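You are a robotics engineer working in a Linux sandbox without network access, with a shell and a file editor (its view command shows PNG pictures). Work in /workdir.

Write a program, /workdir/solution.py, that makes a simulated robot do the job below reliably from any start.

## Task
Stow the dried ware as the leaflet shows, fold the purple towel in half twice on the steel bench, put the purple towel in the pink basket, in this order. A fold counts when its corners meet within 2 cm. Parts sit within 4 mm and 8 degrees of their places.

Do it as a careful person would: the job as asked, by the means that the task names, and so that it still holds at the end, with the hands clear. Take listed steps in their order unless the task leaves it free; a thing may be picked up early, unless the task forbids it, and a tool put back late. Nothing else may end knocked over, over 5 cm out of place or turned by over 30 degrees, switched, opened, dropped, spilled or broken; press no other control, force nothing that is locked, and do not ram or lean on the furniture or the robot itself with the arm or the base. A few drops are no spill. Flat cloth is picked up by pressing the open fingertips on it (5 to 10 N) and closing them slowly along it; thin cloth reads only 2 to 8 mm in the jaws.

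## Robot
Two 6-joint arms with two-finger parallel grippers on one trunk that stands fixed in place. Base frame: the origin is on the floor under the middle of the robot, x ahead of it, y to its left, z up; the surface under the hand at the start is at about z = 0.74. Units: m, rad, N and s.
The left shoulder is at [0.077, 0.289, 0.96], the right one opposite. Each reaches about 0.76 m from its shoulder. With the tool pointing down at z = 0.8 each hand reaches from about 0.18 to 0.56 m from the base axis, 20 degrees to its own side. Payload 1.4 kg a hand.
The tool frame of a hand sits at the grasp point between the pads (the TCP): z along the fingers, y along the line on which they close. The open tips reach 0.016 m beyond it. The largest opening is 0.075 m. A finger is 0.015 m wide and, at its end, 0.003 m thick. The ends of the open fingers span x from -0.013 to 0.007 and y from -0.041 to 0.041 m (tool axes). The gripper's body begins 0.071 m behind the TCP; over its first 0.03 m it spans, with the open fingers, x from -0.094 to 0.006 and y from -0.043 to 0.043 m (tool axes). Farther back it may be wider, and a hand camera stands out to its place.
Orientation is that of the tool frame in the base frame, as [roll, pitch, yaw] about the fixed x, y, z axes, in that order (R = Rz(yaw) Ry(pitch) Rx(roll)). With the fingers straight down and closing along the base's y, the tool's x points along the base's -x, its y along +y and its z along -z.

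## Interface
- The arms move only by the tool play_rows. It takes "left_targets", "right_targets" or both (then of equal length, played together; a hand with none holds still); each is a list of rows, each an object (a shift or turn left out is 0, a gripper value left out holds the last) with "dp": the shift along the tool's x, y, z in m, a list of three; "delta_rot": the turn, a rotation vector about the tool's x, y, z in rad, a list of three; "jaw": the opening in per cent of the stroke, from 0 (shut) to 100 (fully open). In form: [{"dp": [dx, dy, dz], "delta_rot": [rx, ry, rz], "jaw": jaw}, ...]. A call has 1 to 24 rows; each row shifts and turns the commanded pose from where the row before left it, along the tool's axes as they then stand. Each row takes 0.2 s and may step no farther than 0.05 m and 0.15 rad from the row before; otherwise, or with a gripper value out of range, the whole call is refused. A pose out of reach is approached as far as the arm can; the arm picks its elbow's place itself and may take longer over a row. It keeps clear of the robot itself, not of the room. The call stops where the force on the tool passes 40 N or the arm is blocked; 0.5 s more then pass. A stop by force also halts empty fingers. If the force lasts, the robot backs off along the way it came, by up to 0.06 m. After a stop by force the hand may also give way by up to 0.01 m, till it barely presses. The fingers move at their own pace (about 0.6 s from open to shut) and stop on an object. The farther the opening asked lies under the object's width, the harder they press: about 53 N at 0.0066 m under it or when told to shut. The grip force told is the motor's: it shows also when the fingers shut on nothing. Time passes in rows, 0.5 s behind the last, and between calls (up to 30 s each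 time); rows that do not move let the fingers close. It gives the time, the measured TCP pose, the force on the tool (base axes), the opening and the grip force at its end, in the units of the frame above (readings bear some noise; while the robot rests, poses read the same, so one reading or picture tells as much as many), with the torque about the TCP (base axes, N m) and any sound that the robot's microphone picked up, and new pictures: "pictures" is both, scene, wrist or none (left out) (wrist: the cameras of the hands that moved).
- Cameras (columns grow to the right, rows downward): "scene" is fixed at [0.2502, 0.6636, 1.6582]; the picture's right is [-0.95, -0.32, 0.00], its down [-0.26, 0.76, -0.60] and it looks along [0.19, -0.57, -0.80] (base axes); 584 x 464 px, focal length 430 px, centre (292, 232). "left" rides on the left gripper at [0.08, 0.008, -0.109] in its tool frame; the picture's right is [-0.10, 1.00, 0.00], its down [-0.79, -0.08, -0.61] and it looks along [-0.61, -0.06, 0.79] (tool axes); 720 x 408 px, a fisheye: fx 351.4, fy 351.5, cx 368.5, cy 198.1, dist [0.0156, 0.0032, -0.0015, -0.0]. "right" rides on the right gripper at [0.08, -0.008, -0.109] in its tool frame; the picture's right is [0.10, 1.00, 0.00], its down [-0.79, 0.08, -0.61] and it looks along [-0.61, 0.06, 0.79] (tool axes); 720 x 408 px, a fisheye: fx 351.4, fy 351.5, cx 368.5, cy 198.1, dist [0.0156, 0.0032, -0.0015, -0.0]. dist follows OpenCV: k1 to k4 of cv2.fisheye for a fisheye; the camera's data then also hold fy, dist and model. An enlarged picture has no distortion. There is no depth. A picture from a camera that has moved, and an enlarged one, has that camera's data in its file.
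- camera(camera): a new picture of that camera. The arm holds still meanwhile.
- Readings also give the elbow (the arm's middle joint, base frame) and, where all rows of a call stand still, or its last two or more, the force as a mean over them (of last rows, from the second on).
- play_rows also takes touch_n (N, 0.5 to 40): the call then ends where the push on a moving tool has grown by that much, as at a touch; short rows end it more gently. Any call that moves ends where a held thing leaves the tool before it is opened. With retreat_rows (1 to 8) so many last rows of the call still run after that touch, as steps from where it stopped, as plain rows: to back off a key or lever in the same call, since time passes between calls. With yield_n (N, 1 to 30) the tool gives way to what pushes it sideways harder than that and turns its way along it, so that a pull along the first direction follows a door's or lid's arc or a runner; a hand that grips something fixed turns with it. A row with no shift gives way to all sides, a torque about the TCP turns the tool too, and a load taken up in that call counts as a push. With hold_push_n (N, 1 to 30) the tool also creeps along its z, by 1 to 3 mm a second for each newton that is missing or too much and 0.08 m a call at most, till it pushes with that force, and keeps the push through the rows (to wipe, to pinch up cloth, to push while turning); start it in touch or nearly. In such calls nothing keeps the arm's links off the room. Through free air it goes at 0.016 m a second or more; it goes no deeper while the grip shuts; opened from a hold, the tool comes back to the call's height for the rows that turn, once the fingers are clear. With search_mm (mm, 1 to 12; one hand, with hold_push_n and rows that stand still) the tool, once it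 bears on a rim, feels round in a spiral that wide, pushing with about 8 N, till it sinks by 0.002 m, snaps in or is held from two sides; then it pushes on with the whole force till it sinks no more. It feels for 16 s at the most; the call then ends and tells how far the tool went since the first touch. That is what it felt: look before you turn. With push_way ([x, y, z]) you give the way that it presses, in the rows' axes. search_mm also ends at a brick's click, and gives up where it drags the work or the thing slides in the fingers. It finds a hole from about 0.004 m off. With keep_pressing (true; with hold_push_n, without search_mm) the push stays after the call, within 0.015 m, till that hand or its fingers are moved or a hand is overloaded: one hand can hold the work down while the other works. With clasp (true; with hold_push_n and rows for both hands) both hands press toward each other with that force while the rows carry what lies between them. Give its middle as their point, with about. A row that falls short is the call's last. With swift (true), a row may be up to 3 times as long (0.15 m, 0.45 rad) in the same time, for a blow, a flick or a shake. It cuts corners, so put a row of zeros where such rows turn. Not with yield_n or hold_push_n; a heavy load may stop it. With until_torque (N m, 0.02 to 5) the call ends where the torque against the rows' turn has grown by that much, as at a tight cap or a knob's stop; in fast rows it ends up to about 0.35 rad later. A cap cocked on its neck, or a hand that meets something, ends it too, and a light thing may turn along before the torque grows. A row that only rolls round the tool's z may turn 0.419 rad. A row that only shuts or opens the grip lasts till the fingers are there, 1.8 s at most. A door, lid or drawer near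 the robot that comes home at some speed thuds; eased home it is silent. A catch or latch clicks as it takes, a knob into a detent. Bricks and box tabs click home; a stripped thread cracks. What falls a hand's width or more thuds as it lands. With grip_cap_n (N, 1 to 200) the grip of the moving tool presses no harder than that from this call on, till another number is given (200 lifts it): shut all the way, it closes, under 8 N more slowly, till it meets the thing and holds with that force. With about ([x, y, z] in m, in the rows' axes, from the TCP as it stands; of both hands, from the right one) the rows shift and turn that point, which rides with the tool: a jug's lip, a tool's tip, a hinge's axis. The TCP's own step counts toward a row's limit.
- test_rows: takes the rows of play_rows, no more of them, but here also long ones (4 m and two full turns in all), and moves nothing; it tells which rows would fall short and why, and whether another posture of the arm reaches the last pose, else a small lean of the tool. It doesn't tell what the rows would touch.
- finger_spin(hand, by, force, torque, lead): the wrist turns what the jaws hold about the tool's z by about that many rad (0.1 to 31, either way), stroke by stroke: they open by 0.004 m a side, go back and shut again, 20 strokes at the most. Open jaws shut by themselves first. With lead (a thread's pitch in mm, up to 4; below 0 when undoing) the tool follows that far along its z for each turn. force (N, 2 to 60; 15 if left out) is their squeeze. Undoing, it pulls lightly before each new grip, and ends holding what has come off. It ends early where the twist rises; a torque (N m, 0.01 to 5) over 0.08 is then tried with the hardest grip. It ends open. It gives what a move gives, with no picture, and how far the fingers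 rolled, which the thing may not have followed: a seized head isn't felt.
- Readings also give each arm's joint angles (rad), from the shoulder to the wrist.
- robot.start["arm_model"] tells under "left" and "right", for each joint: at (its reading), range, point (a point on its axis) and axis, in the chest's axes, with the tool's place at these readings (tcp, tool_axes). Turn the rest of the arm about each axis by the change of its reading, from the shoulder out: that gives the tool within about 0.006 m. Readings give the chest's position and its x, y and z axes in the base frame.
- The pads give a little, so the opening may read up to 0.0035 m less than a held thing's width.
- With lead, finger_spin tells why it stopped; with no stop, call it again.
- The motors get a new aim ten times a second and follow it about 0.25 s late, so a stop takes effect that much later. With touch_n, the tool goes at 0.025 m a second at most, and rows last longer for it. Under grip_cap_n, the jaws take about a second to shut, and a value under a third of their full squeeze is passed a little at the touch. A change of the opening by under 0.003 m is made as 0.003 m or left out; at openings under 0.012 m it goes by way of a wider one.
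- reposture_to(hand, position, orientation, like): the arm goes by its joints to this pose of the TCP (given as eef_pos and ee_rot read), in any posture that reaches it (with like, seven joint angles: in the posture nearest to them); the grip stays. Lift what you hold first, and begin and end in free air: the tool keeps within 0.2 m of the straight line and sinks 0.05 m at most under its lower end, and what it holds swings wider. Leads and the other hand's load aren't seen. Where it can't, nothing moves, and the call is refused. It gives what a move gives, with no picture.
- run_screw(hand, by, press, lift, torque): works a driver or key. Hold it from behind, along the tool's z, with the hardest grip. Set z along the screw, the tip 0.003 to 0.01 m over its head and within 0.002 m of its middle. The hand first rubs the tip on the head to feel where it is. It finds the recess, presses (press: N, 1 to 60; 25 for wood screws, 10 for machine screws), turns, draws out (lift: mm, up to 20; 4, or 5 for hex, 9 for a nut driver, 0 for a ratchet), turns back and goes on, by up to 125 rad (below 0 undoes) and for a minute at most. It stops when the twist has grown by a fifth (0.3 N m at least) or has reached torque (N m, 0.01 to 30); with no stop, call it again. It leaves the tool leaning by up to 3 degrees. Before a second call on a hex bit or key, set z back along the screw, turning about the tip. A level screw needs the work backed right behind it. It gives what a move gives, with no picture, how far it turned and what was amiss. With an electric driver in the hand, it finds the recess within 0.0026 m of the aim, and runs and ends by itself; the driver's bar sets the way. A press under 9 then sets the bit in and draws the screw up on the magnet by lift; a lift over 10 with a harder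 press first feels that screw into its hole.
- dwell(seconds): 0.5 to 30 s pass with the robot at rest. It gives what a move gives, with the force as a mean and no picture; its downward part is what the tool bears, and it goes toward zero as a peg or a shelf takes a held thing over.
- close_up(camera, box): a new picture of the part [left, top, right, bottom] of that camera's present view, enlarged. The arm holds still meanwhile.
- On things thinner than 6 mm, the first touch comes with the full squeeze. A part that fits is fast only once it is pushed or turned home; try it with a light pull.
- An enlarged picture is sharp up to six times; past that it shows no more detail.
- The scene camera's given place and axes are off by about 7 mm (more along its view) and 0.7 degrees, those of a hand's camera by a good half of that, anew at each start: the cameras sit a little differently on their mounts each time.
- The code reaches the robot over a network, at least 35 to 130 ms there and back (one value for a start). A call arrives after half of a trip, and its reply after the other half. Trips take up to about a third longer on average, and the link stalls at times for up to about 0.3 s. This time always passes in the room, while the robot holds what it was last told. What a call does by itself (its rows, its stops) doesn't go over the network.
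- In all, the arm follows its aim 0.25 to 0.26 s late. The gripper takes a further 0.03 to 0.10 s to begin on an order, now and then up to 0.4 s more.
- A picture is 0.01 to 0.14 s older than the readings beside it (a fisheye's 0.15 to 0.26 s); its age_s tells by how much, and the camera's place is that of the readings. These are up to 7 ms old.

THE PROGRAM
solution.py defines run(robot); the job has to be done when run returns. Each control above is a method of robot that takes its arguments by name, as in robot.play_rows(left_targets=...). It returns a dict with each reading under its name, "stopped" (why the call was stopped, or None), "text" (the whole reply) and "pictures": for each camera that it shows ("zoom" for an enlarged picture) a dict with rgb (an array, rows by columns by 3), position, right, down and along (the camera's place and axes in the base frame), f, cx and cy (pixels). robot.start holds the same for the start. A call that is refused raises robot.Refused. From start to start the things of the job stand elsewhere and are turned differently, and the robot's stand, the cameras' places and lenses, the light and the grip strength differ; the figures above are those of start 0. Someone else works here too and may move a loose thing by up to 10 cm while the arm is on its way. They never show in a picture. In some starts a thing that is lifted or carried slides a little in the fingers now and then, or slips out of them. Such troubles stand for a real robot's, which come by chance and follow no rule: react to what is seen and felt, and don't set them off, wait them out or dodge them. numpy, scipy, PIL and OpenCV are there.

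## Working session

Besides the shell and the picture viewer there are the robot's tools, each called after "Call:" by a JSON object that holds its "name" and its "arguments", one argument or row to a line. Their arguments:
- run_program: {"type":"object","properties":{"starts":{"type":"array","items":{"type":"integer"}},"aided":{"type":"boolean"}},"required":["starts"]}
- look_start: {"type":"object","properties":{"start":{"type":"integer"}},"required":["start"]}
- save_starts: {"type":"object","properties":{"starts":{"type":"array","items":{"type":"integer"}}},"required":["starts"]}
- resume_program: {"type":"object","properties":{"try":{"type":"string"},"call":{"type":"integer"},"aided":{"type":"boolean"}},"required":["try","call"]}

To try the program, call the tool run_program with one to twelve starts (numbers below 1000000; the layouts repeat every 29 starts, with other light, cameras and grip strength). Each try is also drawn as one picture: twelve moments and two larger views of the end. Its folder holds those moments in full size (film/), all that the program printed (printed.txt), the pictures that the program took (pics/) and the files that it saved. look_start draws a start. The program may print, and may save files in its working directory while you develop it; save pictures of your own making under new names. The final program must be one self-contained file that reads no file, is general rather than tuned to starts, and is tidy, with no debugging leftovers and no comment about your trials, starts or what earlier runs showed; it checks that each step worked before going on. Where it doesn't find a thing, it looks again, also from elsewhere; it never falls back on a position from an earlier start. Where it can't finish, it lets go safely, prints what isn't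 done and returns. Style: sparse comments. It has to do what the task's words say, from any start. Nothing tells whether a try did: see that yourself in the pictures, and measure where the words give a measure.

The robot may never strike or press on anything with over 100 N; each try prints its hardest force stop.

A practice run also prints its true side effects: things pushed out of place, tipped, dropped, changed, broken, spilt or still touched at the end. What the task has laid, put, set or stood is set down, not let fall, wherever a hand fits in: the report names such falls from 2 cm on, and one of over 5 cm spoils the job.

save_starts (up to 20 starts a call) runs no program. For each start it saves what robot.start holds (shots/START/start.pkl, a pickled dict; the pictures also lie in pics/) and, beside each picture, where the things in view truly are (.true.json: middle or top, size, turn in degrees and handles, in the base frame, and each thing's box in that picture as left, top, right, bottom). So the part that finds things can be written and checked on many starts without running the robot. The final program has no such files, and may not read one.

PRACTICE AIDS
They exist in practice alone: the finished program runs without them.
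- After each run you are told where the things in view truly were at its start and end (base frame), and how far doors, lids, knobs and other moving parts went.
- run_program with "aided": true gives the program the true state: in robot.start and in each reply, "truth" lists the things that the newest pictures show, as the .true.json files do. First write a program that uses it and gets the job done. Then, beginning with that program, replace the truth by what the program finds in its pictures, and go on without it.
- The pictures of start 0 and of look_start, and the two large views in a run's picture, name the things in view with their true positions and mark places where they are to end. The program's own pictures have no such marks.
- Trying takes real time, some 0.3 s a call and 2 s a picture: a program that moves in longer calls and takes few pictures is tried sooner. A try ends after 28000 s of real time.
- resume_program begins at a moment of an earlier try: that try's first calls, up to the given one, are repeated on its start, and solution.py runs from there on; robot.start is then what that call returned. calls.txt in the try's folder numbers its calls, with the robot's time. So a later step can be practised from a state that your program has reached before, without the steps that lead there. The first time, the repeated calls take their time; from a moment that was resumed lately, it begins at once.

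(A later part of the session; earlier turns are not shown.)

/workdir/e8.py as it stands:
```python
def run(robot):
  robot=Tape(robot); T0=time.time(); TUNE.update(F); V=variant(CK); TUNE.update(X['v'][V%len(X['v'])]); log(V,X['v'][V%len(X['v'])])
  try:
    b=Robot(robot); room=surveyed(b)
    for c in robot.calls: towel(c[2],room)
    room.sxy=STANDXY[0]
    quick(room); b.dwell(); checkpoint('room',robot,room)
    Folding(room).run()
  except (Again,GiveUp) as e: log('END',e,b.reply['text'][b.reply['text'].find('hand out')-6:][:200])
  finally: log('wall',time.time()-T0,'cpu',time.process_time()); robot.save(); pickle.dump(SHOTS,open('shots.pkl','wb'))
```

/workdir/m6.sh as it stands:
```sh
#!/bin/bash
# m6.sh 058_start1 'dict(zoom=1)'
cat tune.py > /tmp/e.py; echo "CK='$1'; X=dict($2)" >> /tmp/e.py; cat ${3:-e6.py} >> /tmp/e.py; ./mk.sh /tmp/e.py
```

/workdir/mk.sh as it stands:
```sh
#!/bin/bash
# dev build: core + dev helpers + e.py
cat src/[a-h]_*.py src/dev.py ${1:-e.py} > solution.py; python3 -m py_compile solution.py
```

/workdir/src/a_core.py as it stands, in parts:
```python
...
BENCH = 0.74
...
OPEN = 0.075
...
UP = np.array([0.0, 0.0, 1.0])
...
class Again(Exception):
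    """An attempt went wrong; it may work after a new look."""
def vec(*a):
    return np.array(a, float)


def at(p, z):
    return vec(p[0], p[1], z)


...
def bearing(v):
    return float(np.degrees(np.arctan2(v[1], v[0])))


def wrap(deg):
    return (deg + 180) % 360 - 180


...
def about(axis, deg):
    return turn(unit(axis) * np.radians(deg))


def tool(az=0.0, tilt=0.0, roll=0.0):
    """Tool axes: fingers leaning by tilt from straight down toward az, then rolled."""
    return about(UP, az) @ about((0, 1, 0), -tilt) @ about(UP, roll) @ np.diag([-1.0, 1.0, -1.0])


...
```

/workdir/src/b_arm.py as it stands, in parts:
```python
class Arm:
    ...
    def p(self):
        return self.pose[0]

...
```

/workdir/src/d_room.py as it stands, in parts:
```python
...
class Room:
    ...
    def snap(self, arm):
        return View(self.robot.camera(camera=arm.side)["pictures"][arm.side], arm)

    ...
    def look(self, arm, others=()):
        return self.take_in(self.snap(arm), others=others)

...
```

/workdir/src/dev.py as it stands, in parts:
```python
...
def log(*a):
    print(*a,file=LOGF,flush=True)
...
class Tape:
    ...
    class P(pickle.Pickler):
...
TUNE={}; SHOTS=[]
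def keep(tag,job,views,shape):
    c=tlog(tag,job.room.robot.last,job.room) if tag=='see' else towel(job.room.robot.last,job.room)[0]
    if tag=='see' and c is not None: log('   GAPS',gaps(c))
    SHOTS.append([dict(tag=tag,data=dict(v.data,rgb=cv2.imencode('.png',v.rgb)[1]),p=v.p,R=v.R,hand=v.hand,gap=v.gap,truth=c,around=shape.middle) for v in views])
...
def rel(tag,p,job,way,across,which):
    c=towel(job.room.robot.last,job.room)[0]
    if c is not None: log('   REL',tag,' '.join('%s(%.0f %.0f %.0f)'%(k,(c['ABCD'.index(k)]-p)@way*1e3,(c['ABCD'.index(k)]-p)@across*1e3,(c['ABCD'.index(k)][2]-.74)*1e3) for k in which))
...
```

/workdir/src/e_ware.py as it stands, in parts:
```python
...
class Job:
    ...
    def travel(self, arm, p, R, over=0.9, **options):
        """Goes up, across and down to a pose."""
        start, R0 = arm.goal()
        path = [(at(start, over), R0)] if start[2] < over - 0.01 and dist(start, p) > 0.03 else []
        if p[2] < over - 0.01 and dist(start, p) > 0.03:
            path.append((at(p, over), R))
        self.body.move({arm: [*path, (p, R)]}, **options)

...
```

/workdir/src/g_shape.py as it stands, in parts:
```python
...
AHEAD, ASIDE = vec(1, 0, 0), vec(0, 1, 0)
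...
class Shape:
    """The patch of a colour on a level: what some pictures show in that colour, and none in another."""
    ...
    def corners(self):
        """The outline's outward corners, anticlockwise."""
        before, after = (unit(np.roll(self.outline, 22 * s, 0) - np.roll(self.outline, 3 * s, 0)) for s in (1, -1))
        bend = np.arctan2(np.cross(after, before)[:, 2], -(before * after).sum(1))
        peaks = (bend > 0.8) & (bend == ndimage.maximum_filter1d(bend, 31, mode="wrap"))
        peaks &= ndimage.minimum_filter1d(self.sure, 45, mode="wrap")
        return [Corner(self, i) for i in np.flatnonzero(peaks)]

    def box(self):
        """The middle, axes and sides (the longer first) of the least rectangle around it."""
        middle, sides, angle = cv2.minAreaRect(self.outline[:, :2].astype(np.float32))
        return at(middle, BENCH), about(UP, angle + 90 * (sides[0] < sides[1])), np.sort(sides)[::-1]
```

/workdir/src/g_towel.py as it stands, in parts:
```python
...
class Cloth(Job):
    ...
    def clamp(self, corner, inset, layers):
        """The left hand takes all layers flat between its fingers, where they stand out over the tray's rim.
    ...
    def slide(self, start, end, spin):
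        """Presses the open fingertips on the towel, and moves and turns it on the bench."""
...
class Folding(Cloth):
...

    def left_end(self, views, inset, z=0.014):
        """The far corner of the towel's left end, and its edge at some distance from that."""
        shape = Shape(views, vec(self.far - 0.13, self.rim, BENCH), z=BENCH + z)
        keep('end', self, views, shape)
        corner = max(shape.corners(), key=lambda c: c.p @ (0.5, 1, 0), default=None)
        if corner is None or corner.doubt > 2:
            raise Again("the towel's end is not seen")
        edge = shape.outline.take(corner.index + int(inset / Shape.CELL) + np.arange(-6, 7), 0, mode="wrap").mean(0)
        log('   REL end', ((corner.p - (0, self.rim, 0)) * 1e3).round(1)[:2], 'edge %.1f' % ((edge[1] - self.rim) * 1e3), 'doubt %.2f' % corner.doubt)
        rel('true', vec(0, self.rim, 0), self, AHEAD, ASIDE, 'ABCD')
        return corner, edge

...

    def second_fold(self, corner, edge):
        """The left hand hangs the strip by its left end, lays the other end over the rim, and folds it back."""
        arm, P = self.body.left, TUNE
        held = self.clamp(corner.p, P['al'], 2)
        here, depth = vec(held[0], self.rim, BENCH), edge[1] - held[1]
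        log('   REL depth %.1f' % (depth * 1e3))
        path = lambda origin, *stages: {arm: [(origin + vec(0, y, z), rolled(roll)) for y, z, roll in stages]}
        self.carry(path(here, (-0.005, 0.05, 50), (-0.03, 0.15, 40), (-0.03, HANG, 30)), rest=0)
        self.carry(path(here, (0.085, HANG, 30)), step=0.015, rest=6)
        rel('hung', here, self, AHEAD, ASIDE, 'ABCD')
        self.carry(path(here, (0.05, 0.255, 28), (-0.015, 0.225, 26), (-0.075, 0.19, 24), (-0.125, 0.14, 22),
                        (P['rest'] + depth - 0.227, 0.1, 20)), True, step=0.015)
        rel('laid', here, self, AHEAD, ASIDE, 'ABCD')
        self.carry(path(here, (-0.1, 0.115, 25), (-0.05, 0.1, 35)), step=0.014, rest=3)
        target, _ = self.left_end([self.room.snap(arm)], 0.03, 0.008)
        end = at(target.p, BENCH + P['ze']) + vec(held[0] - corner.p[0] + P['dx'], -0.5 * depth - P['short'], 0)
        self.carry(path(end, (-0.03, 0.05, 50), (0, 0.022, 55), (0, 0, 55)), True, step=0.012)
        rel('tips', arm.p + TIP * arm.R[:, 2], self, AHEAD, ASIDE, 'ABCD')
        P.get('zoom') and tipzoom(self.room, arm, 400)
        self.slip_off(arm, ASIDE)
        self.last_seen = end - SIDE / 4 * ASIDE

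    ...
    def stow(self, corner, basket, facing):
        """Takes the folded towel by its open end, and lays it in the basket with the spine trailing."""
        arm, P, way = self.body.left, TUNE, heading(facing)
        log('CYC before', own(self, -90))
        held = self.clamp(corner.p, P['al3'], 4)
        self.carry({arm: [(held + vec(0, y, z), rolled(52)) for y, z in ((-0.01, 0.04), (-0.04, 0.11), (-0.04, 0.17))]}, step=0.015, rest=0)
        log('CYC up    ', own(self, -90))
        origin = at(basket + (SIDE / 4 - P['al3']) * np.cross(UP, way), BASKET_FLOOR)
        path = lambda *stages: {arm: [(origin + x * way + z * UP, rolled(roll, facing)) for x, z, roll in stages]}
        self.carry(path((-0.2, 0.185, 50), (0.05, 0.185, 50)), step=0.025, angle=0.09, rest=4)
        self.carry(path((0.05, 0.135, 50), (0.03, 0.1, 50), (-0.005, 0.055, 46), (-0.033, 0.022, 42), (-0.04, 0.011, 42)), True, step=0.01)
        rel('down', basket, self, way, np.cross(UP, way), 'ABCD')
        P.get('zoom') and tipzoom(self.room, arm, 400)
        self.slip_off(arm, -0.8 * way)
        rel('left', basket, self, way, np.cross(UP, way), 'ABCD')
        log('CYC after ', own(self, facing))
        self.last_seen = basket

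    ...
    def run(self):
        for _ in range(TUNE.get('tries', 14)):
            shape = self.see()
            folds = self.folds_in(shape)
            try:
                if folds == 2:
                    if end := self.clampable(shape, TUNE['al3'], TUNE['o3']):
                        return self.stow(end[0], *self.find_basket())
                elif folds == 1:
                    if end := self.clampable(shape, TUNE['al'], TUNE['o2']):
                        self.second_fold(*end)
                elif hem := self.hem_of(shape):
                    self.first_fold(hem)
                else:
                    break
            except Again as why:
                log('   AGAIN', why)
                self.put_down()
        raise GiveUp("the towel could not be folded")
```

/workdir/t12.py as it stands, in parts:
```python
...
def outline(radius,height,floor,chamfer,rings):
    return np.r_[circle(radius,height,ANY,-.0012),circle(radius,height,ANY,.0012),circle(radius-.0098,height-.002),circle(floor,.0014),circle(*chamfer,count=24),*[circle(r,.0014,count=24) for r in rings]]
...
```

```bash
cd /workdir && cat ed.py && cp src/g_towel.py old_g_towel_068.py && python3 - <<'E'
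import re
s=open('src/g_towel.py').read()
def sub(a,b):
    global s
    assert s.count(a)==1,(a,s.count(a)); s=s.replace(a,b)
i=s.index('    def left_end(self'); j=s.index('    def second_fold(self')
s=s[:i]+'''    def end_corner(self, views, z):
        """The far corner of the towel's left end."""
        shape = Shape(views, vec(self.far - 0.13, self.rim, BENCH), z=BENCH + z)
        keep('end', self, views, shape)
        corner = max(shape.corners(), key=lambda c: c.p @ (0.5, 1, 0), default=None)
        if corner is None or corner.doubt > 2:
            raise Again("the towel's end is not seen")
        log('   REL end', ((corner.p - (0, self.rim, 0)) * 1e3).round(1)[:2], 'doubt %.2f' % corner.doubt)
        rel('true', vec(0, self.rim, 0), self, AHEAD, ASIDE, 'ABCD')
        return corner.p

    def left_edge(self, x):
        """A point of the towel's left edge, seen from straight over the rim so that its height does not mislead."""
        arm = self.body.left
        self.travel(arm, vec(x - 0.02, self.rim + 0.008, 0.9), tool(), jaw=OPEN, rest=3)
        views = [self.room.look(arm)]
        shape = Shape(views, vec(x, self.rim, BENCH), z=BENCH + 0.012)
        keep('edge', self, views, shape)
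        near = shape.outline[(abs(shape.outline[:, 0] - x) < 0.012) & shape.sure]
        if not len(near):
            raise Again("the towel's end is not seen")
        edge = near[near[:, 1] > near[:, 1].max() - 0.006].mean(0)
        log('   REL edge %.1f' % ((edge[1] - self.rim) * 1e3))
        return edge

    def clampable(self, shape, inset, least, most):
        """The left end's corner and edge, if it stands out over the rim by the right amount; else slides it so."""
        corner = self.end_corner(self.views, 0.012)
        edge = self.left_edge(corner[0] - inset)
        _, axes, (long, _) = shape.box()
        spin, overhang = -wrap(2 * bearing(axes[:, 0]) - 180) / 2 * (long > 0.2), edge[1] - self.rim
        if least < overhang < most and abs(spin) < 5:
            return corner, edge
        short = (least + most) / 2 - overhang
        short += np.clip(short, -1, 1) * 0 + np.sign(short) * TUNE['more']
        self.slide(shape.middle, edge + short * ASIDE + about(UP, spin) @ (shape.middle - edge), spin)

'''+s[j:]
sub("held = self.clamp(corner.p, P['al'], 2)","held = self.clamp(corner, P['al'], 2)")
sub("target, _ = self.left_end([self.room.snap(arm)], 0.03, 0.008)","target = self.end_corner([self.room.snap(arm)], 0.008)")
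sub("end = at(target.p, BENCH + P['ze']) + vec(held[0] - corner.p[0] + P['dx']","end = at(target, BENCH + P['ze']) + vec(held[0] - corner[0] + P['dx']")
sub("held = self.clamp(corner.p, P['al3'], 4)","held = self.clamp(corner, P['al3'], 4)")
sub("self.clampable(shape, TUNE['al3'], TUNE['o3'])","self.clampable(shape, TUNE['al3'], *TUNE['o3'])")
sub("self.clampable(shape, TUNE['al'], TUNE['o2'])","self.clampable(shape, TUNE['al'], *TUNE['o2'])")
sub("        short += np.clip(short, -1, 1) * 0 + np.sign(short) * TUNE['more']\n","        short += np.sign(short) * TUNE['more']\n")
open('src/g_towel.py','w').write(s)
E
cat > tune.py <<'E'
F=dict(zoom=0,tries=10,over=.011,x1=.005,y1=.0005,z1=.006,margin=.014,roll=64,roll2=52,z=.0065,z2=.014,out=.009,out2=.003,al=.062,rest=.033,ze=.023,short=.007,dx=0,al3=.045,o2=(.008,.018),o3=(.014,.023),more=.004)
E
./m6.sh b69 "v=[dict()]" e8.py; sed -n 1,246p src/d_room.py
```

```text
def sub(path, a, b, n=1):
    s=open(path).read(); assert s.count(a)>=1, (path,a); open(path,'w').write(s.replace(a,b) if n==0 else s.replace(a,b,n))
def between(path, a, b, new):
    s=open(path).read(); i=s.index(a); j=len(s) if b is None else s.index(b,i); open(path,'w').write(s[:i]+new+s[j:])


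WARE = {BOWL: BOWLS, LARGE_BASIN: 1, SMALL_BASIN: 1}
SURE = {BOWL: 0.62, SMALL_BASIN: 0.42, LARGE_BASIN: 0.42}
CLEAR = {BOWL: 0.47, SMALL_BASIN: 0.21, LARGE_BASIN: 0.21, LADLE: 0.25}
STANDING, ASKEW = vec(0.004, 0.004, 0.001, 0.015, 0.015, 1e-5), vec(0.004, 0.004, 0.005, 0.08, 0.08, 1e-5)


def hand_points(p, R, gap):
    """Points on a hand's outside: those of the fingers, and those of its body and camera."""
    finger = np.array([[0, 3, 16], [6, 7, -12], [-22, 5, -12], [8, 17, -40], [-38, 12, -40], [8, 24, -68], [-50, 22, -68]]) * 1e-3
    body = [(x, y, z) for x in (0.006, -0.045, -0.094) for y in (-0.05, 0, 0.05) for z in (-0.07, -0.11)]
    body += [(x, y, z) for x in (0.05, 0.098) for y in (-0.024, 0.024) for z in (-0.095, -0.135)]
    body += [(x, y, z) for x in (-0.005, -0.085) for y in (-0.04, 0.04) for z in (-0.17, -0.24)]
    fingers = np.concatenate([(finger + vec(0, gap / 2, 0)) * (1, s, 1) for s in (1, -1)])
    return p + fingers @ R.T, p + np.array(body) @ R.T


class Room:
    """What the cameras have shown: things that stand still serve as landmarks for the arms' calibration."""

    def __init__(self, body):
        self.body, self.robot = body, body.robot
        self.views, self.things = [], []
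        self.fixed, self.stand, self.left_bound = 0, None, np.inf
        self.cloth = np.zeros((0, 2))

    def all_of(self, kind):
        return [t for t in self.things if t.kind is kind]

    def snap(self, arm):
        return View(self.robot.camera(camera=arm.side)["pictures"][arm.side], arm)

    def mark(self, view, reach, others=()):
        others = [*self.things, *others]
        for thing in self.things:
            view.marks.pop(thing, None)
            if thing.landmark and np.linalg.norm(thing.p - view.p) < 0.8:
                marks, count = view.trace(thing, reach, others)
                close = (np.abs(view.misfit(thing, marks)[0]) < 0.5 * reach).sum()
                if close >= max(8, 0.45 * count):
                    view.marks[thing] = marks

    def take_in(self, view, doubt=0.02, others=()):
        """Adds a picture: finds where it was taken from, and improves the calibration by it."""
        view.align([t for t in self.things if t.landmark and np.linalg.norm(t.p - view.p) < 0.8], [*self.things, *others], doubt)
        self.mark(view, 3, others)
        for old in self.views[:-6] if self.fixed else ():
            old.shed()
        self.views = self.views[:self.fixed] + self.views[self.fixed:][-30:] + [view]
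        adjust(self.views, (30, 10, 3, 1) if doubt > 0.03 else (6, 2))
        self.mark(view, 2, others)
        adjust(self.views, (1,))
        view.arm.slack = view.x
        return view

    def look(self, arm, others=()):
        return self.take_in(self.snap(arm), others=others)

    def locate(self, view, kind, around, span=0.14):
        """A vessel that is not on the list, at or near a place, as this picture shows it; or None."""
        seen = Thing(kind, around, spread=STANDING)
        if view.polish(seen, self.things) > CLEAR[kind] and seen.tilt < 3.5 and self.free(seen.p, 0.09):
            return seen
        for _, guess in view.spot(kind, at(around, BENCH + 0.01), span, LOOSE, self.things, heights=(0.01, 0.01), most=5):
            seen = Thing(kind, guess.p, guess.R, ASKEW)
            if self.free(seen.p, 0.09) and view.polish(seen, self.things) > CLEAR[kind]:
                return seen
        return None

    def ground(self, p, radius):
        """The height of the flat support under a disc; None if the disc lies over an edge or the towel."""
        if len(self.cloth) and np.linalg.norm(self.cloth - p[:2], axis=1).min() < radius + 0.015:
            return None
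        plates = [(t, vec(0, 0, 0), vec(0.17, 0.16), TRAY_FLOOR) for t in self.all_of(TRAY)]
        for thing, middle, half, z in [*plates, (self.stand, vec(0, -0.1245, 0), vec(0.098, 0.2225), BENCH + 0.005)]:
            beyond = (np.abs((p - thing.p) @ thing.R - middle)[:2] - half).max()
            if beyond < radius + 0.004:
                return z if beyond < -radius - 0.012 else None
        return BENCH

    def clearance(self, points, skip=()):
        """About how far the nearest of these points stays from the bench and what stands on it."""
        gaps = [points[:, 2] - BENCH - 0.008, np.maximum(points[:, 0] - 0.11, np.abs(points[:, 1]) - 0.24),
                self.left_bound - points[:, 1]]
        for thing in self.things:
            if thing.kind.radius and thing not in skip:
                gaps.append(np.maximum(np.linalg.norm((points - thing.p)[:, :2], axis=1) - thing.kind.radius,
                                       points[:, 2] - thing.p[2] - thing.kind.height))
        local = (points - self.stand.p) @ self.stand.R
        for a, b in (*POSTS, RAIL, *PEGS):
            t = ((local - a) @ (b - a) / ((b - a) @ (b - a))).clip(0, 1)
            gaps.append(np.linalg.norm(local - a - t[:, None] * (b - a), axis=1) - 0.015)
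        return np.min(gaps)

    def find_fingers(self, view):
        """The fingers' outline tells how the camera sits on its mount."""
        arm, fingers = view.arm, Thing(FINGERS, np.zeros(3))
        fingers.outline = finger_outline(view.gap)
        if not any(v.arm is arm for v in self.views):
            trials = grid(*[(0.0135, 0.0015)] * 3)
            arm.x[11:14] -= trials[view.votes(fingers, trials, 2).argmax(), :3] @ view.hand[1]
            view.update()
        view.marks[fingers] = view.trace(fingers, 3)[0]
        view.mask()

    def explore(self, view):
        """Takes in a picture of an arm that is not calibrated yet, and the bowls that it shows."""
        count = sum(v.arm is view.arm and len(v.marks) > 1 for v in self.views)
        self.find_fingers(view)
        if count:
            self.take_in(view, (0.08, 0.06, 0.045)[min(count, 3) - 1])
        else:
            self.views.append(view)
        if len(self.all_of(BOWL)) < BOWLS or not count:
            for share, seen in view.spot(BOWL, at(view.p + 0.25 * view.R[:, 2], TRAY_FLOOR), 0.35, LOOSE, self.things,
                                         step=0.008, heights=(0.02, 0.02)):
                seen = Thing(BOWL, seen.p, seen.R, ASKEW)
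                if (share > 0.7 and np.linalg.norm(seen.p - view.p) < 0.5 and self.free(seen.p, 0.11)
                        and view.polish(seen, self.things) > CLEAR[BOWL]):
                    marks = view.trace(seen, 2, self.things)[0]
                    self.things.append(Thing(BOWL, at(seen.p, TRAY_FLOOR)))
                    view.marks[self.things[-1]] = marks
            adjust(self.views, (30, 10, 3, 1))
        view.maps = {}
        return [t for t in view.marks if t.kind is BOWL]

    def free(self, places, room):
        out = np.ones(np.shape(places)[:-1], bool)
        for thing in self.things:
            if thing.kind.discs:
                out &= np.linalg.norm((places - thing.p)[..., :2], axis=-1) > room
        return out

    def vote(self, views, kind, around, span, step=0.006, turns=None, R=None, room=0.0):
        """The best place for a thing by several pictures, fitted to them; with its agreement."""
        thing = Thing(kind, at(around, kind.foot), R, ROUND if turns is None else ON_BENCH)
        trials = grid((span[0], step), (span[1], step), None, None, None, turns)
        trials = trials[self.free(thing.p + trials[:, :3], room)]
        places, score = thing.p + trials[:, :3], np.zeros(len(trials))
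        for view in views:
            near = np.linalg.norm(places - view.p, axis=1) < 0.6
            near &= view.sees(view.project(places), -1000 * np.abs(kind.outline[:, :2]).max())
            if near.any():
                score[near] += np.maximum(view.votes(thing, trials[near], 4, 32) - 0.25, 0)
        best = 0.0, np.zeros(6)
        for _ in range(3):
            thing.x = thing.mean = trials[score.argmax()]
            score[np.linalg.norm(trials[:, :2] - thing.x[:2], axis=1) < 2.5 * step] = 0
            best = max(best, (self.refit(views, thing), thing.x), key=lambda f: f[0])
        share, thing.x = best
        thing.mean = thing.x * (1, 1, 0, 0, 0, 1)
        return thing, share

    def refit(self, views, thing, reaches=(10, 6, 3, 2)):
        """Fits one thing to several pictures; gives the share of its visible outline that agrees."""
        views = [v for v in views if np.linalg.norm(thing.p - v.p) < 0.6]
        for reach in reaches:
            traced = [(v, v.trace(thing, reach, self.things)[0]) for v in views]
            for _ in range(2):
                sums = [v.normal_equations(thing, marks, 0.6 * reach) for v, marks in traced]
                A, b = sum(s[0] for s in sums) + np.zeros((6, 6)), sum(s[1] for s in sums) + np.zeros(6)
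                T = thing.twists * thing.spread
                thing.x = thing.x - thing.spread * np.linalg.solve(
                    T.T @ A @ T + np.eye(6), T.T @ b + (thing.x - thing.mean) / thing.spread)
        return self.agreement(views, thing)

    def agreement(self, views, thing):
        shares = np.array([v.agreement(thing, self.things) for v in views if np.linalg.norm(thing.p - v.p) < 0.6] + [(0, 0.1)])
        return shares[:, 0] @ shares[:, 1] / max(shares[:, 1].sum(), 0.6)

    def forget(self, thing):
        self.things.remove(thing)
        for view in self.views:
            view.marks.pop(thing, None)

    def take_stock(self):
        """Drops what was wrongly taken for a bowl, and seeks missing ware in the pictures so far."""
        for bowl in self.all_of(BOWL):
            if self.agreement(self.views, bowl) < 0.45:
                self.forget(bowl)
        for kind, count in WARE.items():
            while len(self.all_of(kind)) < count and self.seek(kind, (0.4, -0.1), (0.26, 0.66), SURE[kind], room=0.115):
                pass
        return all(len(self.all_of(kind)) >= count for kind, count in WARE.items())

    def settle(self):
        for reach in (3, 2):
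            for view in self.views:
                self.mark(view, reach)
            adjust(self.views, (reach / 2,) * 2)

    def vantage(self, arm, target, R, distance=0.3, above=20):
        """A hand's pose from which its camera sees the target just over the fingertips."""
        ray = vec(-np.sin(np.radians(38 - above)), 0, np.cos(np.radians(38 - above)))
        return target - R @ (arm.mount[0] + distance * ray), R

    def seek(self, kind, around, span, least, views=None, **search):
        """Adds a thing if the pictures so far show it clearly."""
        thing, share = self.vote(views or self.views, kind, around, span, **search)
        if share < least:
            return None
        self.things.append(thing)
        self.settle()
        return thing

    def ware_middles(self):
        """For each arm that has ware on its side: the middle of that ware."""
        places = {arm: [t.p for t in self.things if t.kind.discs and t.p[1] * arm.sign > 0] for arm in self.body.arms}
        return {arm: at(np.mean(p, axis=0), BENCH + 0.04) for arm, p in places.items() if p}

    def tour(self, poses):
        self.body.move({arm: [pose] for arm, pose in poses.items()}, rest=3, jaw=OPEN)
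        for arm in poses:
            self.explore(self.snap(arm))

    def survey(self, swing=0):
        """Finds the ware, the trays and the stand, and calibrates both arms on them; swing varies the views."""
        arms, middles = self.body.arms, {}
        for arm in arms:
            arm.x, arm.slack = arm.mean.copy(), np.zeros(6)
        for places in (((0.25, 0.24), (0.22, -0.46)), ((0.3, 0.33), (0.2, -0.58)), ((0.3, 0.15), (0.3, -0.35))):
            if len(middles) < 2:
                self.tour({arm: (at(p, 0.98), tool(0, 0, swing)) for arm, p in zip(arms, places) if arm not in middles})
                middles = self.ware_middles()
        if len(middles) < 2:
            raise Again("no bowls were found")
        for tilt, roll, distance in ((22, -75, 0.29), (8, 35, 0.33), (20, -20, 0.3)):
            self.tour({arm: self.vantage(arm, p, tool(arm.azimuth(p), tilt, roll * arm.sign + swing), distance)
                       for arm, p in middles.items()})
            self.take_stock()
            middles.update(self.ware_middles())
        for arm, p in middles.items():
            self.seek(TRAY, p, (0.12, 0.12), 0.6, [v for v in self.views if v.arm is arm], step=0.008, turns=(0.2, 0.05))
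        middle = np.mean([p[1] for p in middles.values()])
        self.tour({arm: (vec(0.37, middle + 0.17 * arm.sign, 0.96), tool(-20 * arm.sign, 15, swing)) for arm in arms})
        ring, share = self.vote(self.views[-4:], RING, (0.6, middle), (0.15, 0.3), room=0.12)
        if share > 0.5:
            self.stand = self.seek(STAND, ring.p, (0.003, 0.003), 0.3, step=0.003, turns=(0.3, 0.01))
        if self.stand is None or len(self.all_of(BOWL)) < BOWLS - 1:
            raise Again("the stand and the ware were not found")
        self.fixed = len(self.views)
        self.left_bound = max(t.p[1] for t in self.all_of(BOWL)) + 0.095
        cloth = np.concatenate([v.on_level(np.argwhere(purple(v.rgb)[::4, ::4])[:, ::-1] * 4, BENCH + 0.01)[:, :2]
                                for v in self.views[-2:]])
        self.cloth = cloth[np.linalg.norm(cloth - np.median(cloth, axis=0), axis=1) < 0.22] if len(cloth) else cloth
```

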